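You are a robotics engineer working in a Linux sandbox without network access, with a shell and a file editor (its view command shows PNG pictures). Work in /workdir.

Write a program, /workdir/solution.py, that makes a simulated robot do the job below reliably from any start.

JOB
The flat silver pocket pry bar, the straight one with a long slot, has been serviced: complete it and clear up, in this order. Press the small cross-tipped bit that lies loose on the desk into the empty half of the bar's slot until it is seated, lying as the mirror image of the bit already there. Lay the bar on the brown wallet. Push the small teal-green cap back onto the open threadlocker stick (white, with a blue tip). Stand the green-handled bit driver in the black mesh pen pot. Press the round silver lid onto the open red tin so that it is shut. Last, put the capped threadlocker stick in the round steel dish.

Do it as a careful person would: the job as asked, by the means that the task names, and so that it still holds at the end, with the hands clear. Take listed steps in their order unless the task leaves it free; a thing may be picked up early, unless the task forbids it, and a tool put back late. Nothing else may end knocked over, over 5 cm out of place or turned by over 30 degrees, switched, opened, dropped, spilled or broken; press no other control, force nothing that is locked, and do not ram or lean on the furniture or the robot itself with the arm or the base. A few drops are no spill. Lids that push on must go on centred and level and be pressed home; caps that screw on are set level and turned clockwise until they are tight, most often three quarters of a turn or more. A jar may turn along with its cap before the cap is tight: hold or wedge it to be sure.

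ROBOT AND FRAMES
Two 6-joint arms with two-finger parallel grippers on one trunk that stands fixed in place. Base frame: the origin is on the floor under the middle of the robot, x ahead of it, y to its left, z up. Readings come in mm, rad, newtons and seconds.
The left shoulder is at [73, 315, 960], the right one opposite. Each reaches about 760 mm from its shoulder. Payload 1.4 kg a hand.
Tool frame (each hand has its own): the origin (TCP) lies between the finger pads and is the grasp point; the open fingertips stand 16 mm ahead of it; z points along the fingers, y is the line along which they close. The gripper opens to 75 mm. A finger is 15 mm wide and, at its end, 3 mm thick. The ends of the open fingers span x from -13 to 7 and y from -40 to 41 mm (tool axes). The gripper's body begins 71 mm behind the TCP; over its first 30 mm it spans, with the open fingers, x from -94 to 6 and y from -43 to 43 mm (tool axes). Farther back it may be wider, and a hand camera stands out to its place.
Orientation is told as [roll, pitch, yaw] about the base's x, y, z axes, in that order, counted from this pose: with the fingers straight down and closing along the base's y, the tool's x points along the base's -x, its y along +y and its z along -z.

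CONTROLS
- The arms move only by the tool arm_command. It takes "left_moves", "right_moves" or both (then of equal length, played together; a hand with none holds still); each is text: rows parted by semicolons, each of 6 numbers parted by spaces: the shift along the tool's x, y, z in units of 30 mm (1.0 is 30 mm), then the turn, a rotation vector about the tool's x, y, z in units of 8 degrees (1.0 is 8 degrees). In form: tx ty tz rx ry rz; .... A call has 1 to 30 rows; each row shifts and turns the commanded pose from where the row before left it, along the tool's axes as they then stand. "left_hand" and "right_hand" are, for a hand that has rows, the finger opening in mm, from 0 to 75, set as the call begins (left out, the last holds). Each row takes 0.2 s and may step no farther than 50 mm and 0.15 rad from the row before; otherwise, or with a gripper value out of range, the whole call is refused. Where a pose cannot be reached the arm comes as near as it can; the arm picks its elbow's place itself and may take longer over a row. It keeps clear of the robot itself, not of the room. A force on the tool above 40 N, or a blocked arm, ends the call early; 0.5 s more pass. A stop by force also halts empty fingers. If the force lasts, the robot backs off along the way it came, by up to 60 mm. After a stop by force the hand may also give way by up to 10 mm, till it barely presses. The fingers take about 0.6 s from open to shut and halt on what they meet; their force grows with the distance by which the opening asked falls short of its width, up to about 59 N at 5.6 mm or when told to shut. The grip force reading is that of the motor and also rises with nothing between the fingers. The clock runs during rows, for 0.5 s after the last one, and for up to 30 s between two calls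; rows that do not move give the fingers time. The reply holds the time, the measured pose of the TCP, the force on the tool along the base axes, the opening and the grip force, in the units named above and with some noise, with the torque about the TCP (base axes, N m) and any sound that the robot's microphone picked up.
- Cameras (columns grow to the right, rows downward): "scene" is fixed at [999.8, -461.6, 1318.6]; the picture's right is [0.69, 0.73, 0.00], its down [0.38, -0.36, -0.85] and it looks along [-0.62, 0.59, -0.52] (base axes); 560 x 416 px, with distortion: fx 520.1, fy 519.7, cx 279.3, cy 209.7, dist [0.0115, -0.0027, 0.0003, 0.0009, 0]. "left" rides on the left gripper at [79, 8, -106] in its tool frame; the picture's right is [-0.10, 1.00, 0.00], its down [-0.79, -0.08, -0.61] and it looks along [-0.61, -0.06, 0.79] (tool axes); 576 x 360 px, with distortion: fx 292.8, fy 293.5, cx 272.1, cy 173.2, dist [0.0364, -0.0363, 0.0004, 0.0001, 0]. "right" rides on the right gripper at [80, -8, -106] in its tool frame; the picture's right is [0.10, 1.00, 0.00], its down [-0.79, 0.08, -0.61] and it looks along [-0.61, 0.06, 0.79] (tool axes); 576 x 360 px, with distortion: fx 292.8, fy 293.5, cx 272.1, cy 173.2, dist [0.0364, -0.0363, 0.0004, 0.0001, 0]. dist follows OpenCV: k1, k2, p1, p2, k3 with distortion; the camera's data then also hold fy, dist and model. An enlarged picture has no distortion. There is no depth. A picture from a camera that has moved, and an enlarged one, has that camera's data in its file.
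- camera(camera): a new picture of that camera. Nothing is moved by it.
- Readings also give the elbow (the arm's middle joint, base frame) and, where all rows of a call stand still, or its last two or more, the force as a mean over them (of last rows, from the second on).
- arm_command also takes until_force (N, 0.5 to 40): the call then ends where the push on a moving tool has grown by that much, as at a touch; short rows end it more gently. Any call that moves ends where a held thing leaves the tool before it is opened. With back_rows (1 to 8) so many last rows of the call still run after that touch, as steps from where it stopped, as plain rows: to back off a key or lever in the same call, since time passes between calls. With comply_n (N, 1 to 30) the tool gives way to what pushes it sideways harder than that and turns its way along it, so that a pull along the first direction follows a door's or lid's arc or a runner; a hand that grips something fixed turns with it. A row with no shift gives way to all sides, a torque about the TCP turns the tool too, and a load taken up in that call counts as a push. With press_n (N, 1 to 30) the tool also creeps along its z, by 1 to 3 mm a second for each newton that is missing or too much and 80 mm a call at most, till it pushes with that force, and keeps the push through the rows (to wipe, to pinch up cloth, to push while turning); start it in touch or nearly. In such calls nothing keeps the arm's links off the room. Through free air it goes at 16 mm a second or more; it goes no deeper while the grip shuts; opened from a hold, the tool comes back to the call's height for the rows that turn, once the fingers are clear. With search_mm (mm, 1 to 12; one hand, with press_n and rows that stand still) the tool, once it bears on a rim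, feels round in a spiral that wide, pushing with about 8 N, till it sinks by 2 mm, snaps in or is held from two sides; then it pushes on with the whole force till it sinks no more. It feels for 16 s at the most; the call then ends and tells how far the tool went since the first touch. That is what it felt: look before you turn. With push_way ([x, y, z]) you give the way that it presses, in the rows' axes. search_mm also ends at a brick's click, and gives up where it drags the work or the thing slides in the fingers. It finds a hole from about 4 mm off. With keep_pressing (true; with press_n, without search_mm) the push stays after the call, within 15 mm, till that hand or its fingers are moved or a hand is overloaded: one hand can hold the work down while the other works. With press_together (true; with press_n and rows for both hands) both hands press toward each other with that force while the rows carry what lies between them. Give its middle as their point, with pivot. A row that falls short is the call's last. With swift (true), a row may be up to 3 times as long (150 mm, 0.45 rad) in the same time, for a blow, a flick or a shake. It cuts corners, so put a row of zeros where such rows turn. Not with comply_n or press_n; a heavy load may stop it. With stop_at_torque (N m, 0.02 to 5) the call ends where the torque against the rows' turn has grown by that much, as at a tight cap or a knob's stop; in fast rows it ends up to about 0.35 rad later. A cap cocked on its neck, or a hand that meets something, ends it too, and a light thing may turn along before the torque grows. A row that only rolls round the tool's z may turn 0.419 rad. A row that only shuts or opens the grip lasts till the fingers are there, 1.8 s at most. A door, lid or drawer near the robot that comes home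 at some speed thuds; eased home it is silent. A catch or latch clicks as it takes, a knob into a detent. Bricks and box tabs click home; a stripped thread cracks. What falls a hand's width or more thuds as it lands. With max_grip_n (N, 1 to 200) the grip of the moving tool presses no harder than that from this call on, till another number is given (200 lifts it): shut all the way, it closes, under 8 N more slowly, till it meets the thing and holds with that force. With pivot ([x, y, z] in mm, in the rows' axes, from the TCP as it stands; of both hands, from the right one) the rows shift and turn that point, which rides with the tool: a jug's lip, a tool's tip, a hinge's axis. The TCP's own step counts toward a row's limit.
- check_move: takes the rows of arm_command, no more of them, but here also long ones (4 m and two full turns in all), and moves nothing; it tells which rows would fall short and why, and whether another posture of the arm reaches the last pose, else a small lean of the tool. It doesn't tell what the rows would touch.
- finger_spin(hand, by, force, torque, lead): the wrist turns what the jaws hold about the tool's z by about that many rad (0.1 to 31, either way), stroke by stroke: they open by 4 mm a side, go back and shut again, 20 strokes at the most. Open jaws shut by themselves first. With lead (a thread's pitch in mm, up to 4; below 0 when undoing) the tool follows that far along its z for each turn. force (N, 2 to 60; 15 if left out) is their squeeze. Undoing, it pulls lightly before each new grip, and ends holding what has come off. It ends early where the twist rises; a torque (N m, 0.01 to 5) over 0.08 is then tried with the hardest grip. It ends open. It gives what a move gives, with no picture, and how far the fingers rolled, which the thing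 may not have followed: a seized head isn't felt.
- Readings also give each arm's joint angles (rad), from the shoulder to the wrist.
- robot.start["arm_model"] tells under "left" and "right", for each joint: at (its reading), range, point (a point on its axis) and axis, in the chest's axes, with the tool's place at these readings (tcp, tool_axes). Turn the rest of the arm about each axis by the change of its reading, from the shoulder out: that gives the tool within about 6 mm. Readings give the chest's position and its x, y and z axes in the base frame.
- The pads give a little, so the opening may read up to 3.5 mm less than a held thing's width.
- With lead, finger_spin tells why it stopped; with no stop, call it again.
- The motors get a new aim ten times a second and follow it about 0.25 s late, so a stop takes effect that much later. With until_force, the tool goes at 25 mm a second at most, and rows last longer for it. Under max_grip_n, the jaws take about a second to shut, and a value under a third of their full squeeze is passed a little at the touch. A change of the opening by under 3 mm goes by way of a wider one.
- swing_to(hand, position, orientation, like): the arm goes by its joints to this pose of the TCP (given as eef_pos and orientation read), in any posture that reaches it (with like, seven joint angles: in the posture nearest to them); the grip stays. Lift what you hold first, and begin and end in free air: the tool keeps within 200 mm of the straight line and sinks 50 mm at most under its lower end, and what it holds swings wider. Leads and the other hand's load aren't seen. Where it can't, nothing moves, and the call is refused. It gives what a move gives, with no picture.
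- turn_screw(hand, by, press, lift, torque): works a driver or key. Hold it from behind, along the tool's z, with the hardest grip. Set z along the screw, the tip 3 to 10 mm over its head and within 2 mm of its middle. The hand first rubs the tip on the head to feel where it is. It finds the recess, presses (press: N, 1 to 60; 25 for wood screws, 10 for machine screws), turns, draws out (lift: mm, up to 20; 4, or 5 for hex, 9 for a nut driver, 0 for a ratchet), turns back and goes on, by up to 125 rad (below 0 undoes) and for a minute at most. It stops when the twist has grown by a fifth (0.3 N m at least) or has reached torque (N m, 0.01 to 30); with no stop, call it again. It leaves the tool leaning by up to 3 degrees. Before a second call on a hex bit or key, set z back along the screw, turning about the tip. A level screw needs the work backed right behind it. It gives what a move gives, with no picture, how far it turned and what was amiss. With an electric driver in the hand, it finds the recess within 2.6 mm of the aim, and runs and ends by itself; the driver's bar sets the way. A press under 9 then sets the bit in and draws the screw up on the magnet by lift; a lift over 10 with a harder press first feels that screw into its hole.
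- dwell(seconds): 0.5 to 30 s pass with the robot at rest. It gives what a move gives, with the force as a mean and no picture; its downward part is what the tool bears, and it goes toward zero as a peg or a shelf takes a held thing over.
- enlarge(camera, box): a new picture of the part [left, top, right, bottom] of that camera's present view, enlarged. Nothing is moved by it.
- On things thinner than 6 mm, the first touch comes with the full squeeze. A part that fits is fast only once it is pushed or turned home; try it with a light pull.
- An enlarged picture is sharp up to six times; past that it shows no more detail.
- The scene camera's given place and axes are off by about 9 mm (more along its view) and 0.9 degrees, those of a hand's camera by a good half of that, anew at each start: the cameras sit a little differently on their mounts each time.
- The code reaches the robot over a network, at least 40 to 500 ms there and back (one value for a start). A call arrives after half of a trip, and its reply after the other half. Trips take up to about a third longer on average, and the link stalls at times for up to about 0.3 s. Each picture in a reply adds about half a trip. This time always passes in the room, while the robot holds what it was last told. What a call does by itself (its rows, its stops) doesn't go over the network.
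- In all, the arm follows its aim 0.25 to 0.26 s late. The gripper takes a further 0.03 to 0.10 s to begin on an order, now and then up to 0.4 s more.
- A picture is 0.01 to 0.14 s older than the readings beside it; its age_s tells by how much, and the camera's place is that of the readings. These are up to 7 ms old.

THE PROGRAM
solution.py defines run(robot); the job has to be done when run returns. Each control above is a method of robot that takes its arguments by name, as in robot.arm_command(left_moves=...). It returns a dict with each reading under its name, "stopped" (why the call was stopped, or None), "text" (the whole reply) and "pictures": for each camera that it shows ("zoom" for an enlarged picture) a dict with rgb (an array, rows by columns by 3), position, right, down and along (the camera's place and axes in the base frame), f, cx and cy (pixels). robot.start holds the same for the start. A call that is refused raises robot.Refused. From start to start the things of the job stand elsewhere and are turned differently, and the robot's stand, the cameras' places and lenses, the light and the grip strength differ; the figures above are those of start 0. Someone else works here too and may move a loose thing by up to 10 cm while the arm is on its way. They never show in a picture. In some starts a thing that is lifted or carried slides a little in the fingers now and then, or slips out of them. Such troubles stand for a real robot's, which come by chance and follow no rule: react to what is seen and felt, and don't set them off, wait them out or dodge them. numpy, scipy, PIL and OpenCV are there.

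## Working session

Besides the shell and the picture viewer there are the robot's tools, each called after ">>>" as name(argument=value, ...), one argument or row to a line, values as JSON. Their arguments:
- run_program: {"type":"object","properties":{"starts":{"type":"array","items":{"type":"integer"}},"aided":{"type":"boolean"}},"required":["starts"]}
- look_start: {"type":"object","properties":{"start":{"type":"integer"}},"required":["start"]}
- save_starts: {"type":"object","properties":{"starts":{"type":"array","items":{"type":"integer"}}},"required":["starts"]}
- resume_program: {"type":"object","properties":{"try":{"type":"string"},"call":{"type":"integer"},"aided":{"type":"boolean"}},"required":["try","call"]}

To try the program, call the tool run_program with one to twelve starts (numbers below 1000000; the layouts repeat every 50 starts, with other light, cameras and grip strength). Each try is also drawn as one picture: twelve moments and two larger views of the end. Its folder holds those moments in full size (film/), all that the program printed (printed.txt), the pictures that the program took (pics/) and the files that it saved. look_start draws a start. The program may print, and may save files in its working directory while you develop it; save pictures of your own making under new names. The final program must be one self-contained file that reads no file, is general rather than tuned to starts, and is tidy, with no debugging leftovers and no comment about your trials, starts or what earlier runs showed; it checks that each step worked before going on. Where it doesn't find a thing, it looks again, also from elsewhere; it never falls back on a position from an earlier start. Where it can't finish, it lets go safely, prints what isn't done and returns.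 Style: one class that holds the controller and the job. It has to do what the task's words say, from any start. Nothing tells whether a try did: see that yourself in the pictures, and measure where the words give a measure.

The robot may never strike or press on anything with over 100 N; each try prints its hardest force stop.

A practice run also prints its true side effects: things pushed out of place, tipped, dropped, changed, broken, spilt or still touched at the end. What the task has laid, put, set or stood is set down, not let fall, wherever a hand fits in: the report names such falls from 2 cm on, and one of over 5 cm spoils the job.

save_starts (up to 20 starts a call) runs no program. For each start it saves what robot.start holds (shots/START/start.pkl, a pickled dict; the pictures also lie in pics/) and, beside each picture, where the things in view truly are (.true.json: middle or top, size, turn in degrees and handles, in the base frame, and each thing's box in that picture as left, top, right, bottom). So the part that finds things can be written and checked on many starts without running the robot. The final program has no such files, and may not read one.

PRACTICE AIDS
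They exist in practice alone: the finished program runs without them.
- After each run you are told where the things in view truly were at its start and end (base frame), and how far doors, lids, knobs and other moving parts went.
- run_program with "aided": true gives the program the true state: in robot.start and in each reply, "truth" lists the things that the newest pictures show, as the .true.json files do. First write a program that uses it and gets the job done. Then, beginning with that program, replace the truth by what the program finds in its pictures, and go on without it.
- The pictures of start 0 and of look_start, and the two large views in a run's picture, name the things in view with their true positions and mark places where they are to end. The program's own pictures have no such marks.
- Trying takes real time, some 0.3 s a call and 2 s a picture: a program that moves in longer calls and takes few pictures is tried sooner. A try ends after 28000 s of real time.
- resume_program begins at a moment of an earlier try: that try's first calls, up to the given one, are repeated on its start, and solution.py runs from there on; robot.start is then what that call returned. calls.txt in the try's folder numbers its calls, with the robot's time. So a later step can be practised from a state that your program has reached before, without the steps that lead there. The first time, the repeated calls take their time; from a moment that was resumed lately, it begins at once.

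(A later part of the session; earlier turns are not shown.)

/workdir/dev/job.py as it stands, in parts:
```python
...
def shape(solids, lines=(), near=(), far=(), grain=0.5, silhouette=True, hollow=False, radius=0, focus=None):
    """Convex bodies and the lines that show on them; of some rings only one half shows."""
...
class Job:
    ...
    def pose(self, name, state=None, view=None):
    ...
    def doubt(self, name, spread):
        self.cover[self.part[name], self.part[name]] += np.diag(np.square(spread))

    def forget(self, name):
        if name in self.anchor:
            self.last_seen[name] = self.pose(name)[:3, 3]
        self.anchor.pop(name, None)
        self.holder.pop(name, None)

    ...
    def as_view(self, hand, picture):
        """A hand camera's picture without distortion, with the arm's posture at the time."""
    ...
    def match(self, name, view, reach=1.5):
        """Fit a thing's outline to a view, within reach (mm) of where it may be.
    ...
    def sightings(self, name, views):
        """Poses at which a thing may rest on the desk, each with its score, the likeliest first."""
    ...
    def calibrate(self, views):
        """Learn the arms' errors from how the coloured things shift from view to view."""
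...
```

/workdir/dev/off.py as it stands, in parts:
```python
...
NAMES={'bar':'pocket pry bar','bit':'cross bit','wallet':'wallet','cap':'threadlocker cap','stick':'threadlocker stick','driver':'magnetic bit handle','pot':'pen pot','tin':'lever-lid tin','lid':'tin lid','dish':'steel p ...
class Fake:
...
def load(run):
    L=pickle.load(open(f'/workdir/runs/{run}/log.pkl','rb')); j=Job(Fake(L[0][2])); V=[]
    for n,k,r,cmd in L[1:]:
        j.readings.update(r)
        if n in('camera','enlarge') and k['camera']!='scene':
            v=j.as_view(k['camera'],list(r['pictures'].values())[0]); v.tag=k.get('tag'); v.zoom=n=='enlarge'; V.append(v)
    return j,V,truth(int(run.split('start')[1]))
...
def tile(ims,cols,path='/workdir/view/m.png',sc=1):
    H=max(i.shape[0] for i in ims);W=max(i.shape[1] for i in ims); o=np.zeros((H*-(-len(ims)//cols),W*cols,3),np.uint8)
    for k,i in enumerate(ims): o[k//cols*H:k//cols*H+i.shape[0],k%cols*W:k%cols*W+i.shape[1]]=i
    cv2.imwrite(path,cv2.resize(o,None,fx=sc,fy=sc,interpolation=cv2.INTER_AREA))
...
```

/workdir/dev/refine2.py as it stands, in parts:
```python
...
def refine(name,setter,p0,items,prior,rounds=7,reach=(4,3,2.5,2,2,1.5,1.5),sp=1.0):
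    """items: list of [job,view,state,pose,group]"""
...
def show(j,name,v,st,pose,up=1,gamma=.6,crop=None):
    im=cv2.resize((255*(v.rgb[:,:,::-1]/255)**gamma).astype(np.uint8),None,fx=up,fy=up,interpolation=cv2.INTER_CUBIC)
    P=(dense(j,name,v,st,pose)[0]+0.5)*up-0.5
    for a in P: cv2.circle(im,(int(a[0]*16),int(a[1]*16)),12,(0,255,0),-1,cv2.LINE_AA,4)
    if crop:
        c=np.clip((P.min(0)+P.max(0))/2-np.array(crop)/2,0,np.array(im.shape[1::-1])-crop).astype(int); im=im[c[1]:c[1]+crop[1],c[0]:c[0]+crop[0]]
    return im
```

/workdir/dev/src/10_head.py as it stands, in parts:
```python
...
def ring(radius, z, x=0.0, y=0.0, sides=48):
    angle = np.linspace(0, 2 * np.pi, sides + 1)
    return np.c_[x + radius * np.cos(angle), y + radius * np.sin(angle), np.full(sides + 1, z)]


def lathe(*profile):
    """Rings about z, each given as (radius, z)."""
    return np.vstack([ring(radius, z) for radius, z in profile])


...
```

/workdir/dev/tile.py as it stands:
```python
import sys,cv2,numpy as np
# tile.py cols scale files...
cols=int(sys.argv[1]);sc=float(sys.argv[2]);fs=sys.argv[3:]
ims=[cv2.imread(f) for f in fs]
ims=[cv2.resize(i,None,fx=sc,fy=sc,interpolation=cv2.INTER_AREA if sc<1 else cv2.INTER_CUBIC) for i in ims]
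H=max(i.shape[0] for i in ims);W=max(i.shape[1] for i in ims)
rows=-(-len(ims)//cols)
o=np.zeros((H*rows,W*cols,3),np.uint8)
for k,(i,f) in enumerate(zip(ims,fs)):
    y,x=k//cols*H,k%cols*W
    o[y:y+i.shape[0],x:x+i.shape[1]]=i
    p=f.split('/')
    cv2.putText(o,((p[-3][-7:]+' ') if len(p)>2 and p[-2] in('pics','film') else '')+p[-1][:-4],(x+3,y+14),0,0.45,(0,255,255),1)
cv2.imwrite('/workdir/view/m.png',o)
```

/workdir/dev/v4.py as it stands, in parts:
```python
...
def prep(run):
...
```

```bash
cd /workdir; cut -c1-140 runs/015_start12/out.txt | head -30; awk '/STEP stand_driver/,0' runs/015_start5/out.txt | cut -c1-140
```

```text
  5     9 match l f567 fingers sc0.90 q0.95 sh0.55 su1 
 16    26 match r f570 fingers sc0.68 q0.85 sh0.56 su4 
 26    48 match r f1188 bar sc0.37 q0.29 sh0.86 su6 est [ 713.  -521.   763.5] 47 0 true [514 373 764] -47 0
 26    48 match r f1188 bar sc0.31 q0.29 sh0.88 su16 est [ 708.5 -532.4  763.5] -132 0 true [514 373 764] -47 0
 29    52 match r f701 bar sc0.29 q0.42 sh0.70 su21 est [ 533.9 -439.4  763.5] 126 0 true [514 373 764] -47 0
 29    52 match r f701 bar sc0.28 q0.36 sh0.99 su8 est [ 532.3 -444.6  763.5] -53 0 true [514 373 764] -47 0
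 33    60 match l f1355 bit sc0.51 q0.38 sh0.95 su1 est [472.1 271.7 763.2] 140 0 true [443 245 763] -45 0
 33    60 match l f1355 bit sc0.51 q0.35 sh0.94 su1 est [471.2 271.6 763.2] -48 0 true [443 245 763] -45 0
 33    60 found ['cap', 'stick', 'wallet', 'tin', 'lid', 'dish', 'pot', 'driver', 'bit']
 33    60 STEP seat_bit
 52    91 match r f1174 bar sc0.34 q0.28 sh0.87 su7 est [ 713.9 -521.7  763.5] 44 0 true [514 373 764] -47 0
 52    91 match r f1174 bar sc0.29 q0.21 sh0.91 su6 est [ 705.4 -525.9  763.5] -122 0 true [514 373 764] -47 0
 54    94 match r f841 bar sc0.31 q0.33 sh0.94 su16 est [ 564.4 -473.   763.5] 125 0 true [514 373 764] -47 0
 54    94 match r f841 bar sc0.33 q0.40 sh0.98 su17 est [ 563.4 -474.2  763.5] -55 0 true [514 373 764] -47 0
 74   130 match r f956 bar sc0.06 q0.30 sh0.99 su1 est [ 619.3 -367.2  763.5] 48 0 true [514 373 764] -47 0
 74   130 match r f956 bar sc0.06 q0.30 sh0.97 su9 est [ 611.9 -373.1  763.5] -128 0 true [514 373 764] -47 0
 95   169 match l f1209 bar sc0.41 q0.36 sh0.99 su5 est [753.8 504.5 763.5] 136 0 true [514 373 764] -47 0
 95   169 match l f1209 bar sc0.39 q0.31 sh0.94 su12 est [758.1 497.9 763.5] -45 0 true [514 373 764] -47 0
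 95   169 SETBACK Setback('no hand can take the bit to the bar')
 95   169 SETBACK Setback('no hand can take the bit to the bar')
 95   169 SETBACK Setback('no hand can take the bit to the bar')
 95   169 SETBACK Setback('no hand can take the bit to the bar')
150   215 STEP stand_driver
150   215 PLAN driver right tilt 10 [-48.   0.  19.] 2.3s 
153   220 match r f712 driver sc0.51 q0.53 sh0.44 su13 est [358.  -62.4 771.5] 139 0 true [370 -69 771] 139 0
153   220 match r f712 driver sc0.53 q0.51 sh0.44 su2 est [356.2 -60.7 771.5] 139 0 true [370 -69 771] 139 0
154   223 settle 1 from [ -4.7   1.7 -33.4] to [-0.9  0.3  0.5] [ 0.1 -0.1 -0.2]
155   223 match r f623 driver sc0.60 q0.50 sh0.44 su5 est [357.9 -62.2 771.5] 139 0 true [370 -69 771] 139 0
155   223 match r f623 driver sc0.59 q0.51 sh0.44 su3 est [357.5 -61.4 771.5] 139 0 true [370 -69 771] 139 0
159   229 settle 4 from [-1.   0.8  1.6] to [ 0.3  0.9 -1.1] [-0.2 -0.9  0.1]
160   229 match r f620 driver sc0.59 q0.60 sh0.46 su6 est [357.9 -62.2 771.5] 139 0 true [370 -69 771] 139 0
160   229 match r f620 driver sc0.59 q0.63 sh0.46 su4 est [358.6 -62.8 771.5] 139 0 true [370 -69 771] 139 0
169   244 settle 9 from [  0.8   0.4 -28.1] to [-1.   1.1 -3.2] [-1.   1.3  0. ]
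170   244 match r f546 driver sc0.64 q0.51 sh0.42 su3 est [357.9 -62.2 771.5] 139 0 true [370 -69 771] 139 0
178   256 settle 8 from [-0.9  0.7 -2.6] to [ 0.8  0.  -1.2] [ 0.9  1.1 -0.5]
179   256 match r f532 driver sc0.67 q0.58 sh0.41 su3 est [357.8 -62.1 771.5] 139 0 true [370 -69 771] 139 0
180   258 TAKE driver width 25.0 [44.2  1.1 28.2]
184   266 match r f769 pot sc0.84 q0.45 sh1.00 su8 est [ 596.  -224.8  808.5] -1 0 true [606 -231 809] -53 0
186   272 match r f516 driver sc0.90 q0.68 sh0.35 su1 est [ 592.8 -224.1  933.1] -172 88 true [604 -231 938] 135 90
191   282 settle 5 from [   2.4   -0.7 -104.1] to [ 0.9 -0.5  1.6] [ 0.4 -0.   0.4]
192   283     [-2.3  1.9 -4.2] F [-1.6, 0.4, 0.2]
193   285     [-0.1  2.6 -4.5] F [-1.5, -0.1, 0.4]
193   285 descend True
193   285 RELEASE driver [ 8.1  8.1 60.4]
196   290 STEP shut_tin
196   290 PLAN lid left tilt 0 [ 0.  1. 19.] 0.3s 
201   301 match l f706 lid sc0.95 q0.95 sh1.00 su9 est [266.1 175.9 763.5] 1 0 true [276 177 764] -45 0
203   305 settle 2 from [ -4.8  -2.9 -30. ] to [ 0.4  0.1 -0.6] [0.5 0.2 0.1]
204   305 match l f700 lid sc0.90 q0.93 sh1.00 su2 est [266.1 175.8 763.5] 1 0 true [276 177 764] -45 0
206   308 settle 2 from [  1.1   0.2 -11.5] to [ 0.6 -0.1  0.2] [ 0.1  0.  -0.1]
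207   308 match l f681 lid sc0.25 q0.22 sh1.00 su10 est [266.  175.8 763.5] 1 0 true [282 176 779] -52 35
207   308 match l f681 lid sc0.28 q0.21 sh0.98 su2 est [267.5 171.2 763.5] 1 0 true [282 176 779] -52 35
207   308 SETBACK Setback('the lid is not where it was')
215   327 match l f841 lid sc0.96 q0.96 sh1.00 su1 est [273.  176.4 763.5] -0 0 true [283 175 764] -47 0
215   327 PLAN lid left tilt 0 [ 0.  1. 19.] 0.2s 
218   333 match l f760 lid sc0.95 q0.98 sh1.00 su2 est [272.8 175.3 763.5] -1 0 true [283 175 764] -47 0
219   335 settle 1 from [  2.   -0.9 -30.4] to [1.5 0.3 0.2] [-0.1 -0.2  0.1]
220   335 match l f704 lid sc0.88 q0.90 sh1.00 su2 est [272.8 174.9 763.5] -1 0 true [283 175 764] -47 0
221   337 settle 1 from [ 1.6 -0.5  0.7] to [-0.1  0.   0.6] [ 0.   0.2 -0.2]
222   337 match l f709 lid sc0.90 q0.91 sh1.00 su2 est [272.9 174.9 763.5] -1 0 true [283 175 764] -47 0
224   341 settle 2 from [  0.1  -0.1 -11. ] to [1.5 0.3 0.7] [ 0.1  0.2 -0.1]
225   341 match l f681 lid sc0.92 q0.94 sh1.00 su2 est [272.9 174.7 763.5] -1 0 true [283 175 764] -47 0
226   343 settle 1 from [ 1.5 -0.   1.2] to [0.5 0.3 0. ] [ 0.2  0.7 -0.1]
227   343 match l f686 lid sc0.91 q0.90 sh1.00 su1 est [272.9 174.6 763.5] -1 0 true [283 175 764] -47 0
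228   344 TAKE lid width 68.5 [ 0.8 -0.2 18.9]
231   351 match l f625 lid sc0.81 q0.78 sh0.92 su0 est [298.9  85.1 841.9] -40 1 true [309 84 842] -86 0
232   351 match l f585 tin sc0.72 q0.57 sh0.42 su4 est [299.9  86.1 788.3] 0 0 true [309 84 789] 139 0
233   353 settle 1 from [  0.    0.5 -15.2] to [0.2 0.7 0.7] [-0.2 -0.  -0.1]
234   353 match l f681 lid sc0.76 q0.82 sh0.92 su2 est [299.1  84.8 826.8] -39 1 true [309 84 826] -86 1
235   353 match l f560 tin sc0.70 q0.61 sh0.31 su2 est [300.   86.1 788.3] 1 0 true [309 84 789] 139 0
237   357 settle 2 from [1.1 1.3 0.6] to [ 0.7  0.2 -0.2] [ 0.  -0.5 -0.1]
238   357 match l f676 lid sc0.76 q0.82 sh0.92 su1 est [299.3  85.1 827.5] -39 1 true [309 84 826] -85 0
239   357 match l f572 tin sc0.67 q0.56 sh0.30 su2 est [300.   86.1 788.3] 1 0 true [309 84 789] 139 0
240   359 settle 1 from [ 0.5 -0.1 -6.7] to [0.2 0.4 0.5] [-0.3 -0.2 -0.1]
241   359 match l f668 lid sc0.75 q0.79 sh0.92 su1 est [299.8  85.2 819.9] -39 0 true [310 85 819] -85 1
242   359 match l f548 tin sc0.77 q0.60 sh0.30 su7 est [300.2  86.1 788.3] 1 0 true [311 84 789] 139 0
244   363 settle 2 from [1.4 0.9 0.7] to [0.5 0.2 0.4] [-0.5 -0.   0.2]
245   363 match l f681 lid sc0.73 q0.79 sh0.92 su1 est [299.4  85.6 820. ] -39 0 true [310 84 819] -85 1
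246   363 match l f551 tin sc0.76 q0.56 sh0.32 su0 est [300.2  86.1 788.3] 2 0 true [311 84 789] 139 0
247   365     [-0.6 -0.6  8.7] F [-1.2, 1.5, 7.6]
248   367     [-0.8 -0.7  9.4] F [1.4, -0.1, 5.4]
248   367 descend True
248   367 RELEASE lid [-0.9 -0.7 55.4]
252   371 match l f670 lid sc0.77 q0.65 sh1.00 su3 est [299.7  85.8 817.7] -38 2 true [310 85 818] -84 0
256   379 settle 2 from [ 1.5  1.3 -6.6] to [0.6 0.  1. ] [-0.5  0.2  0.1]
257   381     [-1.4  0.3  0.1] F [1.0, 0.1, 1.2]
258   382     [-1.4  0.4 -0.3] F [2.6, -1.7, 4.8]
258   382 descend True
259   383     [-1.2  0.9 -0.4] F [-4.1, 1.6, 4.4]
260   385     [-0.6  1.8 -1.2] F [-1.3, 0.0, 8.0]
261   386     [-0.8  1.9 -1.6] F [-1.7, -0.2, 11.5]
262   387     [-0.9  2.  -2.1] F [-2.0, -0.2, 15.3]
263   388     [-0.8  2.4 -2.6] F [-0.5, -1.6, 19.5]
264   390     [-1.3  2.4 -3.2] F [0.3, -0.7, 22.5]
265   391 SOUND snap
265   391     [-2.9  3.7 -5.7] F [-1.6, -0.2, 26.6]
266   392     [-0.9  1.3 -1. ] F [1.3, -1.0, 3.3]
266   392 press True
268   394 match l f654 lid sc0.85 q0.70 sh0.85 su0 est [299.4  85.7 818.1] -38 2 true [310 84 817] -85 0
268   394 STEP put_stick
268   394 PLAN capped stick left tilt 30 [-2.  2. 54.] 2.3s 
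271   402 match l f1129 capped stick sc0.75 q0.58 sh0.57 su2 est [ 422.4 -130.8  799.8] 1 0 true [430 -133 794] -88 0
272   404 settle 1 from [ -0.7  -1.4 -36.7] to [ 0.8 -0.7  1. ] [-0.1 -0.2  0. ]
273   404 match l f740 capped stick sc0.75 q0.64 sh0.79 su1 est [ 422.4 -130.9  799.8] 1 0 true [430 -133 794] -88 0
274   406 settle 1 from [ 1.  -1.3  1. ] to [-0.2 -1.   1.3] [ 0.3  0.2 -0.1]
275   406 match l f744 capped stick sc0.74 q0.69 sh0.78 su3 est [ 422.5 -130.9  799.8] 1 0 true [430 -133 794] -88 0
277   411 settle 2 from [  0.5  -1.  -47.2] to [ 0.6 -1.1  0.6] [ 0.3 -0.2  0.1]
278   411 match l f528 capped stick sc0.81 q0.81 sh0.92 su7 est [ 422.6 -130.9  799.8] 1 0 true [430 -133 794] -88 0
279   413 settle 1 from [ 2.4 -0.6  1. ] to [0.8 0.4 0.7] [ 0.3  0.5 -0.2]
280   413 match l f531 capped stick sc0.83 q0.80 sh0.92 su1 est [ 422.6 -130.9  799.8] 1 0 true [430 -133 794] -88 0
281   414 TAKE capped stick width 19.1 [24.2  0.3 47.4]
284   420 match l f494 capped stick sc0.84 q0.79 sh0.54 su0 est [578.8  27.9 870.6] 20 0 true [583 27 869] -70 0
285   420 match l f496 dish sc0.58 q0.61 sh0.41 su6 est [579.1  27.3 781. ] -0 0 true [591 24 781] 42 0
285   420 match l f496 dish sc0.61 q0.48 sh0.41 su2 est [582.4  27.4 781. ] 3 0 true [591 24 781] 42 0
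294   436 settle 9 from [  1.7  -0.5 -63.4] to [-0.6  1.9 -3.3] [ 0.7  0.9 -0.1]
295   437     [ 2.1 -1.1  7.8] F [-4.8, 2.2, 1.6]
296   439     [ 2.1 -2.2  8.3] F [4.0, -2.8, 2.0]
296   439 descend True
296   439 RELEASE capped stick [ 2.5 -2.5  9.8]
300   444 match l f747 capped stick sc0.79 q0.80 sh0.77 su1 est [582.1  24.8 810.1] 20 0 true [590 24 808] -70 0
```

View /workdir/runs/015_start5/film.png

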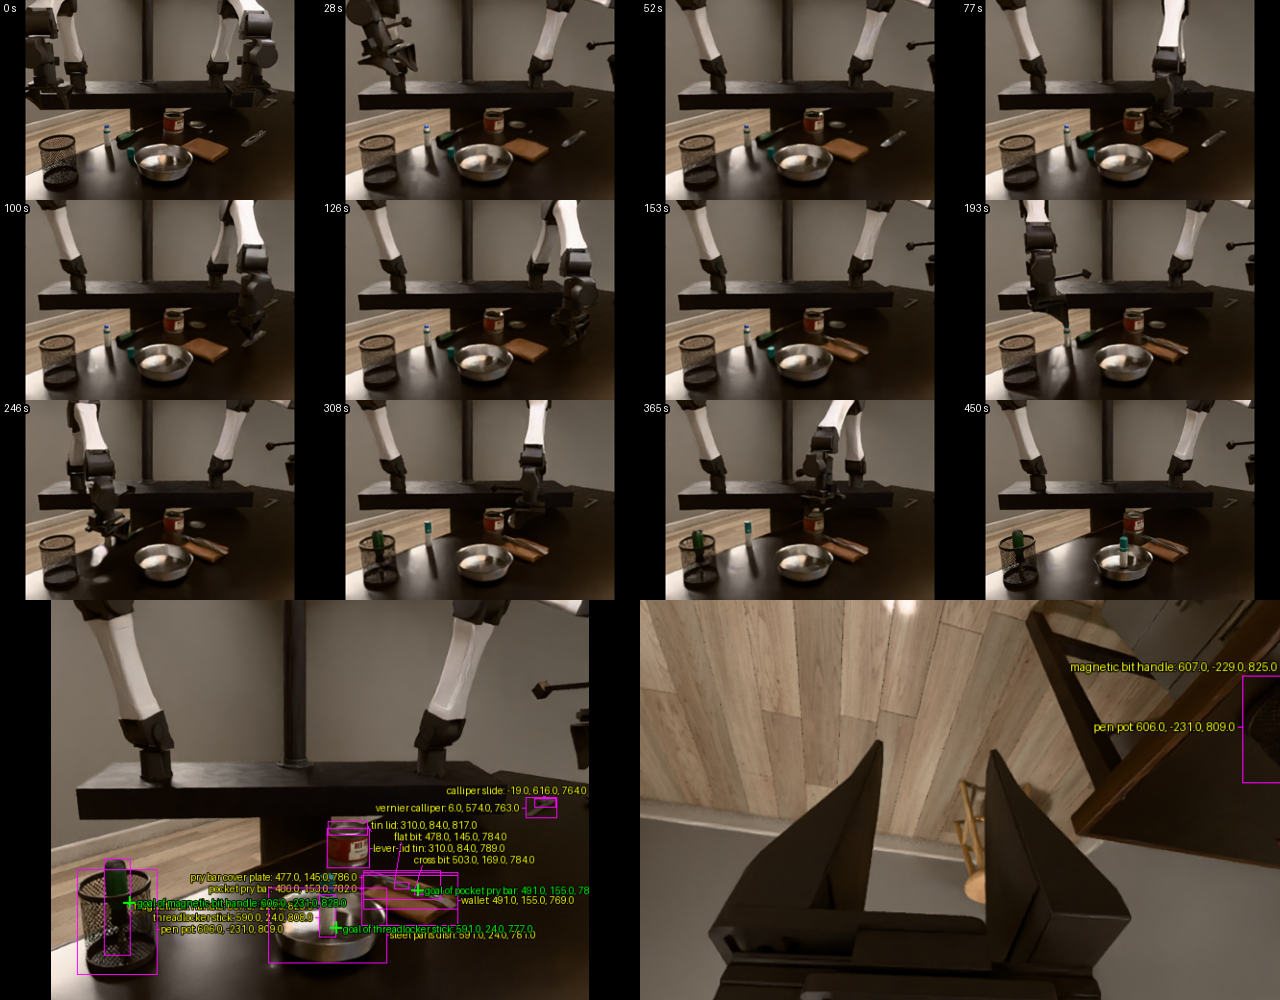

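```bash
cd /workdir; cat dev/v6.py | head -40; cat > dev/v9.py <<'E'
from v4 import *
run=sys.argv[1]
j,V,T=prep(run)
P=j.pin
def pin(n,v,*a):
    f=P(n,v,*a); print(n,v.hand[0],[i for i,w in enumerate(V) if w is v],'su%.0f'%f.surprise,j.pose(n,f.state)[:2,3].round(),T[NAMES[n]]['centre'][:2]); return f
j.pin=pin
j.calibrate(V)
for n in MARKS:
    print(n,T[NAMES[n]]['centre'][:2],[(round(float(s),2),p[:2,3].round()) for s,p in islice(j.sightings(n,V),3)])
tile([v.rgb[:,:,::-1] for v in V],4,sc=0.8)
E
cd dev; python v9.py 015_start12; cd ..; python dev/tile.py 2 1 runs/015_start5/ov/204.jpg runs/015_start5/ov/207.jpg >/dev/null; cp view/m.png view/m2.png; cd dev; python - <<'E'
from v4 import *
j,V,T=prep('015_start12'); tile([v.rgb[:,:,::-1] for v in V],4,sc=0.8)
E
```

```text
from v4 import *
from itertools import islice
import os
for run in [RUNS[int(a)] for a in sys.argv[1:]] or RUNS:
    j,V,T=prep(run); t=time.time(); j.calibrate(V); o=''; E=[]; ims=[(255*(v.rgb[:,:,::-1]/255)**.7).astype(np.uint8) for v in V]
    for n in ['cap','stick','wallet','tin','lid','dish','pot','driver','bar','bit']:
        S=list(islice(j.sightings(n,V),4))+[(0,np.eye(4))]; e=[norm(p[:2,3]-T[NAMES[n]]['centre'][:2]) for s,p in S]; k=int(np.argmin(e))
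        o+=' %s%s %.0f/%.0f'%('' if k==0 and e[0]<35 else '***%d '%k,n[:3],100*S[k][0],100*S[k==0][0])
        P=S[k][1]
        if n=='bar':
            sc=[]
            for f in (0,np.pi):
                j.believe(n,P@turned(Z,f)); F=[j.match(n,v) for v in V]; sc.append(np.mean([f.score+f.quality for f in F if f and f.share>.8]))
            P=P@turned(Z,np.pi*np.argmax(sc)); o+='[%.2f %.2f %s]'%(max(sc),min(sc),abs(wrap(heading(P[:3,0])+47*DEG))<1)
        j.believe(n,P)
        if n!='bit': o+=':%d'%sum(j.track(n,v) for v in V)
    E=np.array([j.pose(n)[:2,3]-T[NAMES[n]]['centre'][:2] for n in MARKS])
    print(run[9:],'%.0fs'%(time.time()-t),o,'| off',E.mean(0).round(),norm(E-E.mean(0)).round(),flush=True)
    tile([draw(j,v,list(MARKS),im=i) for v,i in zip(V,ims)],3,'/workdir/view/f%s.png'%run[9:],.9)
stick l [1] su0 [520.   0.] [520.0, -7.0]
cap r [4] su0 [598. -46.] [606.0, -30.0]
cap l [1] su11 [485. -87.] [606.0, -30.0]
stick r [5] su80 [676.  -4.] [520.0, -7.0]
wallet l [0] su0 [671. 337.] [670.0, 312.0]
cap r [7] su7 [486. -73.] [606.0, -30.0]
cap r [6] su11 [501. -73.] [606.0, -30.0]
tin l [1] su0 [515. 117.] [484.0, 93.0]
stick l [2] su3 [563.  18.] [520.0, -7.0]
stick r [4] su154 [388.  18.] [520.0, -7.0]
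tin r [5] su106 [598. 134.] [484.0, 93.0]
wallet l [1] su2 [686. 351.] [670.0, 312.0]
cap l [2] su318 [659. -47.] [606.0, -30.0]
tin l [2] su0 [513. 117.] [484.0, 93.0]
cap l [0] su3 [478. -71.] [606.0, -30.0]
tin r [7] su193 [538. 136.] [484.0, 93.0]
wallet r [4] su74 [620. 368.] [670.0, 312.0]
wallet l [2] su1 [675. 342.] [670.0, 312.0]
wallet l [3] su2 [681. 336.] [670.0, 312.0]
tin l [3] su0 [510. 115.] [484.0, 93.0]
cap [606.0, -30.0] [(0.51, array([474., -74.])), (0.26, array([642.,  -6.])), (0.25, array([624.,   2.]))]
stick [520.0, -7.0] [(0.36, array([550.,  16.])), (0.27, array([762., 446.])), (0.27, array([780., 454.]))]
wallet [670.0, 312.0] [(0.56, array([690., 338.])), (0.21, array([778., 522.]))]
tin [484.0, 93.0] [(0.32, array([510., 114.]))]
lid [311.0, 141.0] [(0.44, array([338., 156.])), (0.37, array([802., 488.])), (0.35, array([176., 150.]))]
dish [670.0, 57.0] [(0.47, array([694.,  84.])), (0.46, array([548.,   6.])), (0.37, array([698., 344.]))]
pot [738.0, -210.0] [(0.22, array([482., 116.]))]
driver [458.0, -91.0] [(0.32, array([656., 294.])), (0.32, array([534., 378.])), (0.28, array([592., 340.]))]
bar [514.0, 373.0] [(0.53, array([530., 398.])), (0.28, array([ 688., -490.])), (0.24, array([ 506., -432.]))]
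bit [443.0, 245.0] [(0.34, array([466., 264.]))]
```

View /workdir/view/m.png

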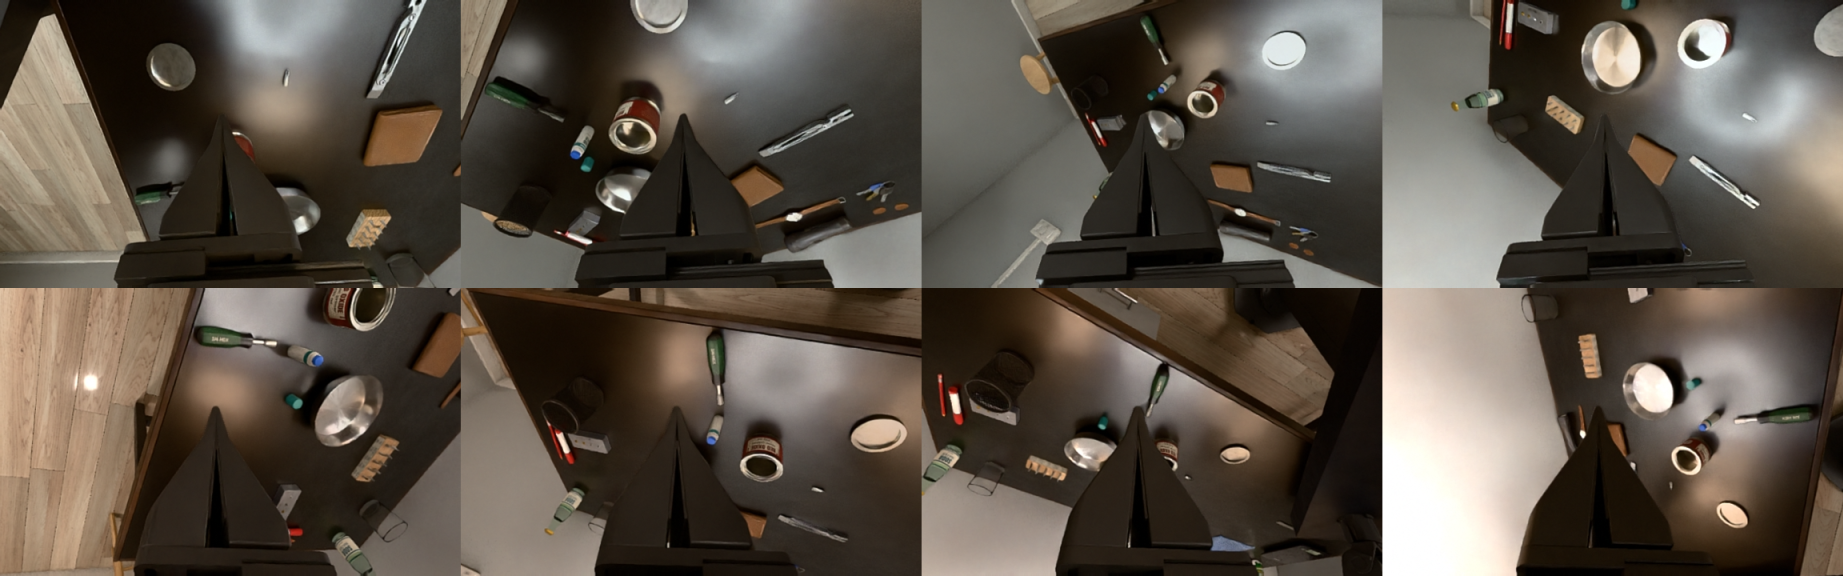

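View /workdir/view/m2.png

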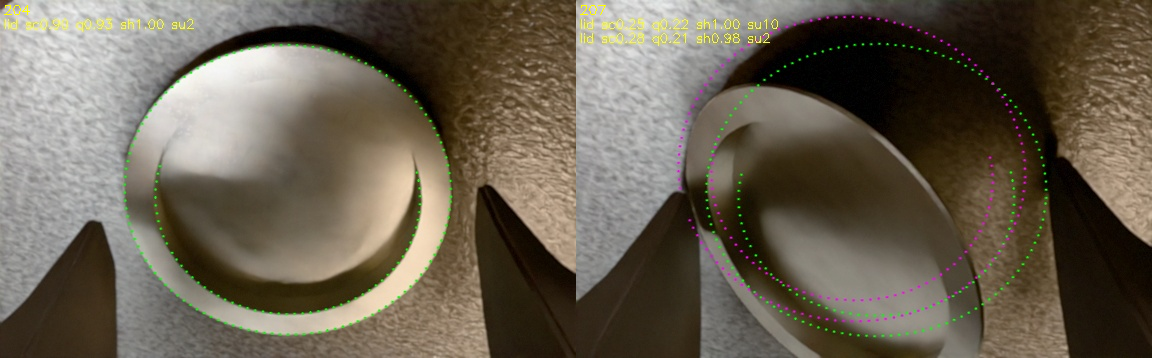

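```bash
cd /workdir; R=runs/015_start5/ov; python dev/tile.py 3 1 $R/153.jpg $R/179.jpg $R/186.jpg $R/184.jpg $R/285.jpg $R/300.jpg $R/246.jpg $R/252.jpg $R/268.jpg; cat dev/refine2.py | head -60; cat dev/shp.py | head -30
```

```text
"""offline: refine shape parameters over views; pose nudges are in the thing's own frame and may be shared by groups"""
from off import *
from scipy.spatial import cKDTree
def dense(j,name,v,state,pose):
    p,d,s=j.outline(name,v,state,pose)
    seen=inverse(j.eye(v,state))@pose
    return j.traced(v,seen,p,d)+(seen,p)
def refine(name,setter,p0,items,prior,rounds=7,reach=(4,3,2.5,2,2,1.5,1.5),sp=1.0):
    """items: list of [job,view,state,pose,group]"""
    keys=list(p0); p=np.array([p0[k] for k in keys],float); G=sorted({it[4] for it in items}); ch={g:np.zeros(6) for g in G}
    def setp(p): setter(SimpleNamespace(**dict(zip(keys,p))))
    def at(it): return it[3]@nudged(np.eye(4),ch[it[4]])
    for r in range(rounds):
        setp(p); E=[]; rc=reach[min(r,len(reach)-1)]
        for it in items:
            px,n,seen,pts=dense(it[0],name,it[1],it[2],at(it))
            m,cl=it[0].nearest_edges(it[1],px,n,rc); E.append((px,n,m,cl,seen,pts))
        N=len(p)+6*len(G); A=[];b=[];rms=[]; Jp=[np.zeros((len(e[0]),len(p))) for e in E]
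        for k in range(len(p)):
            q=p.copy(); q[k]+=0.05; setp(q)
            for i,it in enumerate(items):
                px2,n2,_,_=dense(it[0],name,it[1],it[2],at(it)); px,n,m,cl,seen,pts=E[i]
                dd,ii=cKDTree(np.c_[px2,8*doubled(n2)]).query(np.c_[px,8*doubled(n)])
                g=((px2[ii]-px)*n2[ii]).sum(1)*np.sign((n2[ii]*n).sum(1))
                Jp[i][:,k]=np.where((dd<5)&(abs(g)<0.12*it[1].f/seen[2,3]),g/0.05,0)
        setp(p)
        for i,it in enumerate(items):
            px,n,m,cl,seen,pts=E[i]; o=len(p)+6*G.index(it[4])
            rows=np.einsum('nk,nkj->nj',n,pixel_motion(it[1],carry(seen,pts),seen[:3,3]))@np.kron(np.eye(2),seen[:3,:3])
            w=np.sqrt(cl/(1+(m/(0.6*rc))**2)**2)/0.7
            a=np.zeros((len(m),N)); a[:,:len(p)]=Jp[i]; a[:,o:o+6]=rows
            A.append(a*w[:,None]); b.append(m*w); rms.append(np.mean(cl*(abs(m)<1)))
        for i,g in enumerate(G):
            a=np.zeros((6,N)); a[:,len(p)+6*i:len(p)+6*i+6]=np.diag(1/prior); A.append(a); b.append(-ch[g]/prior)
        a=np.zeros((len(p),N)); a[:,:len(p)]=np.eye(len(p))/sp; A.append(a); b.append((np.array([p0[k] for k in keys])-p)/sp)
        x=np.linalg.lstsq(np.vstack(A),np.concatenate(b),rcond=None)[0]
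        p=p+x[:len(p)]
        for i,g in enumerate(G): ch[g]=ch[g]+x[len(p)+6*i:len(p)+6*i+6]
    setp(p); print(name,{k:round(float(x),2) for k,x in zip(keys,p)},np.round(rms,2))
    return [at(it) for it in items],ch
def show(j,name,v,st,pose,up=1,gamma=.6,crop=None):
    im=cv2.resize((255*(v.rgb[:,:,::-1]/255)**gamma).astype(np.uint8),None,fx=up,fy=up,interpolation=cv2.INTER_CUBIC)
    P=(dense(j,name,v,st,pose)[0]+0.5)*up-0.5
    for a in P: cv2.circle(im,(int(a[0]*16),int(a[1]*16)),12,(0,255,0),-1,cv2.LINE_AA,4)
    if crop:
        c=np.clip((P.min(0)+P.max(0))/2-np.array(crop)/2,0,np.array(im.shape[1::-1])-crop).astype(int); im=im[c[1]:c[1]+crop[1],c[0]:c[0]+crop[0]]
    return im
from refine2 import *
def hexagon(r,x): return spindle((r,x),sides=6)+3.18*Z
M=dict(
 bit=(lambda p: shape([spindle((3.67,-12.5),(3.67,p.s),sides=6)+3.18*Z,spindle((p.r,p.s),(p.r,p.c),(p.t,12.5))+3.18*Z],
      [flat(6.36,(-12.5,-1.83),(p.s,-1.83),(p.s,1.83),(-12.5,1.83),(-12.5,-1.83))],grain=.25),dict(s=-1.3,r=2.9,c=5,t=.6)),
 lid=(lambda p: shape([lathe((34,p.z0),(34,7))],far=[ring(p.r,7)]),dict(z0=6.3,r=27.8)),
 tin=(lambda p: shape([lathe((p.rb,0),(36.5,p.zt))],near=[ring(p.r1,p.z1)],far=[ring(p.r2,p.z2)],hollow=True),dict(rb=36.5,zt=56,r1=28,z1=56,r2=28,z2=50)),
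 cap=(lambda p: shape([lathe((p.rb,0),(10,p.z),(p.rt,24))],near=[ring(p.rt,24)],grain=.4),dict(rb=10,z=23,rt=9.3)),
 stick=(lambda p: shape([lathe((p.r2,p.z1),(p.r2,67.3),(p.r2-.7,68)),lathe((p.r1,p.z0),(p.r1,p.z1)),lathe((10,0),(10,p.z0))],grain=.4),dict(r2=7.3,z1=62,r1=8.7,z0=55)),
 driver=(lambda p: shape([spindle((p.a,p.xa),(p.b,p.xb),(p.c,p.xc),(p.d,p.xd))+11.5*Z,spindle((p.d,p.xd),(p.e,p.xe))+11.5*Z,spindle((p.f,p.xe),(p.f,p.xf))+11.5*Z,spindle((p.g,p.xf),(p.g,61))+11.5*Z]),
      dict(a=9,xa=-60,b=12,xb=-53,c=12.3,xc=-20,d=9,xd=-3,e=11,xe=17,f=3.2,xf=42,g=5)),
 pot=(lambda p: shape([lathe((p.rb,0),(40,97))],far=[ring(p.ri,p.zi)],near=[ring(p.rn,98),ring(40,p.zn)],hollow=True,grain=1),dict(rb=37.5,ri=38,zi=94,rn=38,zn=93)),
 dish=(lambda p: shape([lathe((60,0),(73,42))],[ring(73,41.5)],far=[ring(p.r,p.z)],silhouette=False,hollow=True,grain=1),dict(r=58,z=1)),
 wallet=(lambda p: shape([np.vstack([block([-p.a,p.a],[4-p.b,p.b-4],[2,16]),block([4-p.a,p.a-4],[-p.b,p.b],[2,16]),block([4-p.a,p.a-4],[4-p.b,p.b-4],[0,18])])],grain=1),dict(a=55,b=46)),
)
def setall():
    for n,(mk,p) in M.items(): SHAPES[n]=mk(SimpleNamespace(**p))
```

View /workdir/view/m.png

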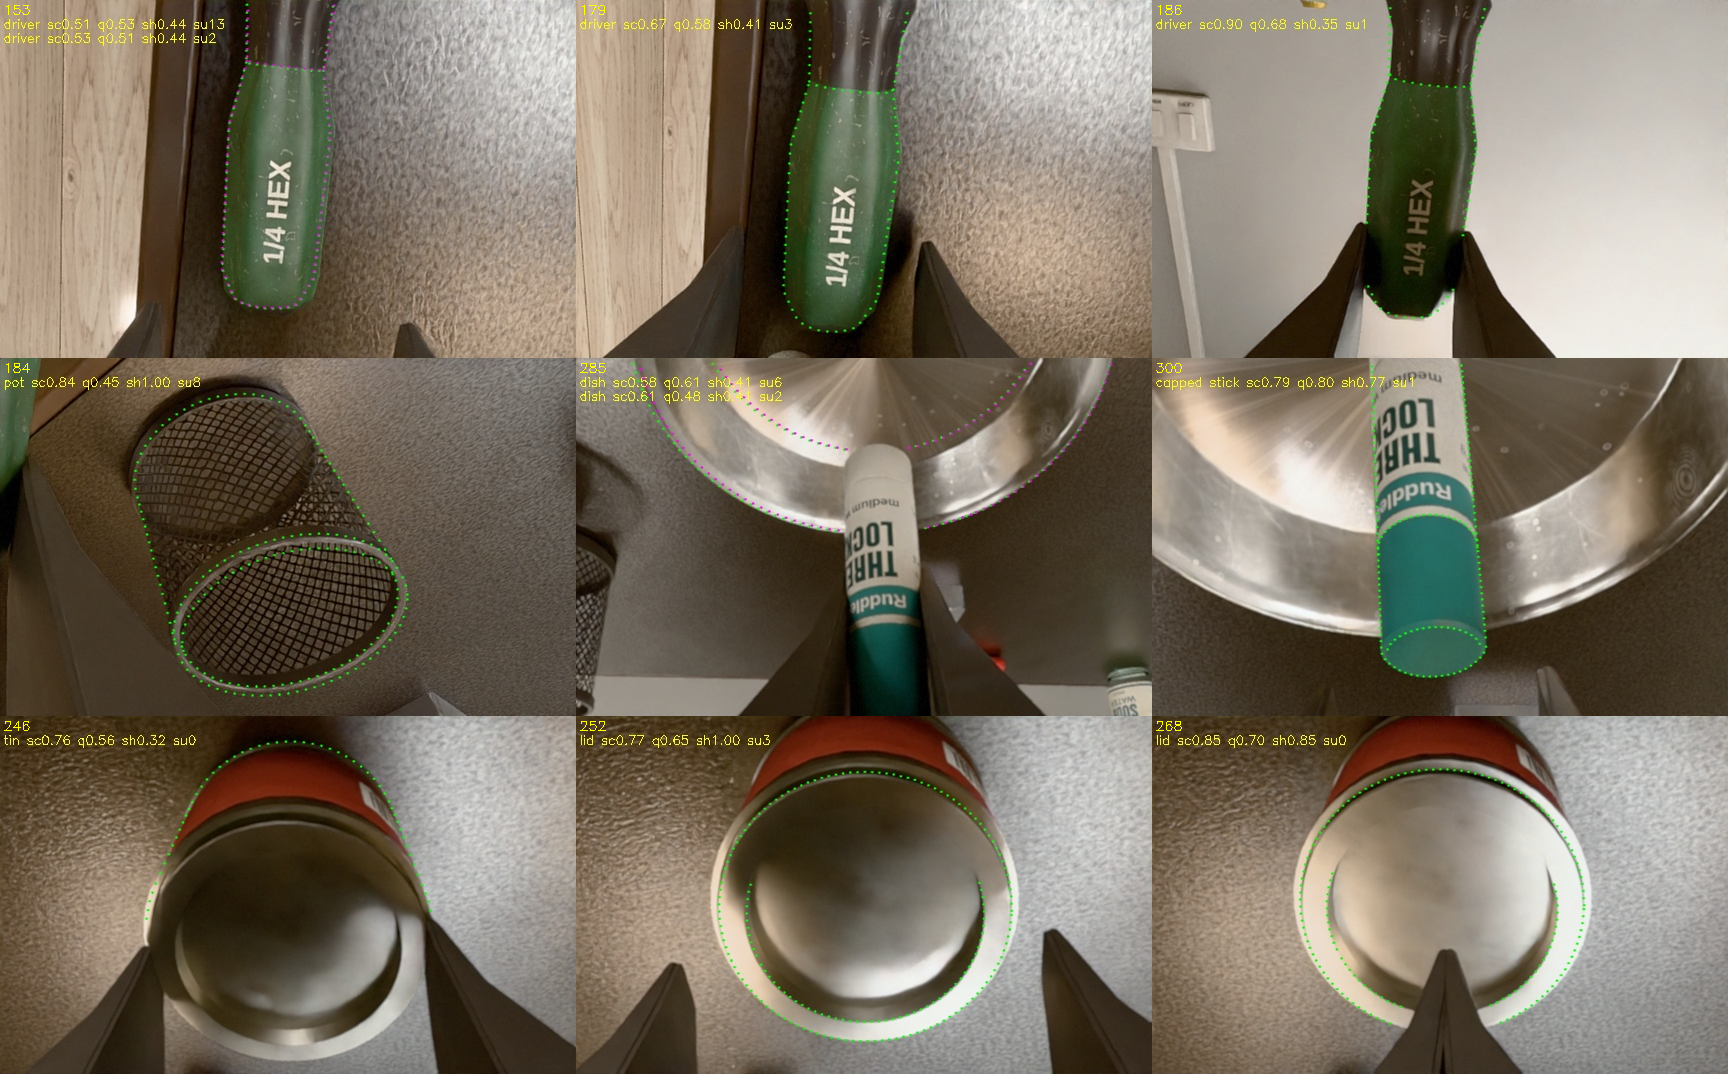

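```bash
cd /workdir/dev; cat > v10.py <<'E'
from refine2 import *
L=pickle.load(open('/workdir/runs/015_start5/log.pkl','rb')); j=Job(Fake(L[0][2])); j.__dict__.update(pickle.load(open('/workdir/runs/015_start5/state.pkl','rb')))
for n in ['capped stick']: j.forget(n)
items=[]
SHAPES['dish']=shape([lathe((64,0),(73,42))],[ring(73,41.5)],grain=1,silhouette=False,hollow=True,radius=73)
for i,(n,k,r,c) in enumerate(L):
    j.readings.update(r)
    if n in('camera','enlarge') and i in(285,300,7,9,11,13,18,20,22,24,26,8,10,12,14,19,21,23,25):
        v=j.as_view(k['camera'],list(r['pictures'].values())[0]); j.doubt('dish',SHIFTED*.5); f=j.match('dish',v)
        if f and f.score>.45: items.append([j,v,f.state,j.pose('dish',f.state),i]); print(i,round(f.score,2),round(f.share,2))
def setter(p): SHAPES['dish']=shape([lathe((64,0),(73,42))],[ring(p.R,41.5)],far=[ring(p.r,13.5)],grain=1,silhouette=False,hollow=True,radius=73)
P,ch=refine('dish',setter,dict(R=73.5,r=62),items,np.r_[5,5,1,.01,.01,.01],reach=(6,5,4,3,2,2,2),sp=3)
tile([show(j,'dish',it[1],it[2],p,up=1 if it[1].f>400 else 2,crop=(576,360)) for it,p in zip(items,P)][-6:],3)
E
python v10.py
```

```text
10 0.78 0.8
12 0.9 0.78
14 0.93 0.6
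19 0.89 1.0
21 0.84 0.45
23 0.98 0.19
25 0.82 1.0
285 0.76 0.45
300 0.76 0.27
dish {'R': 73.8, 'r': 61.98} [0.66 0.7  0.8  0.84 0.75 0.68 0.65 0.67 0.67]
```

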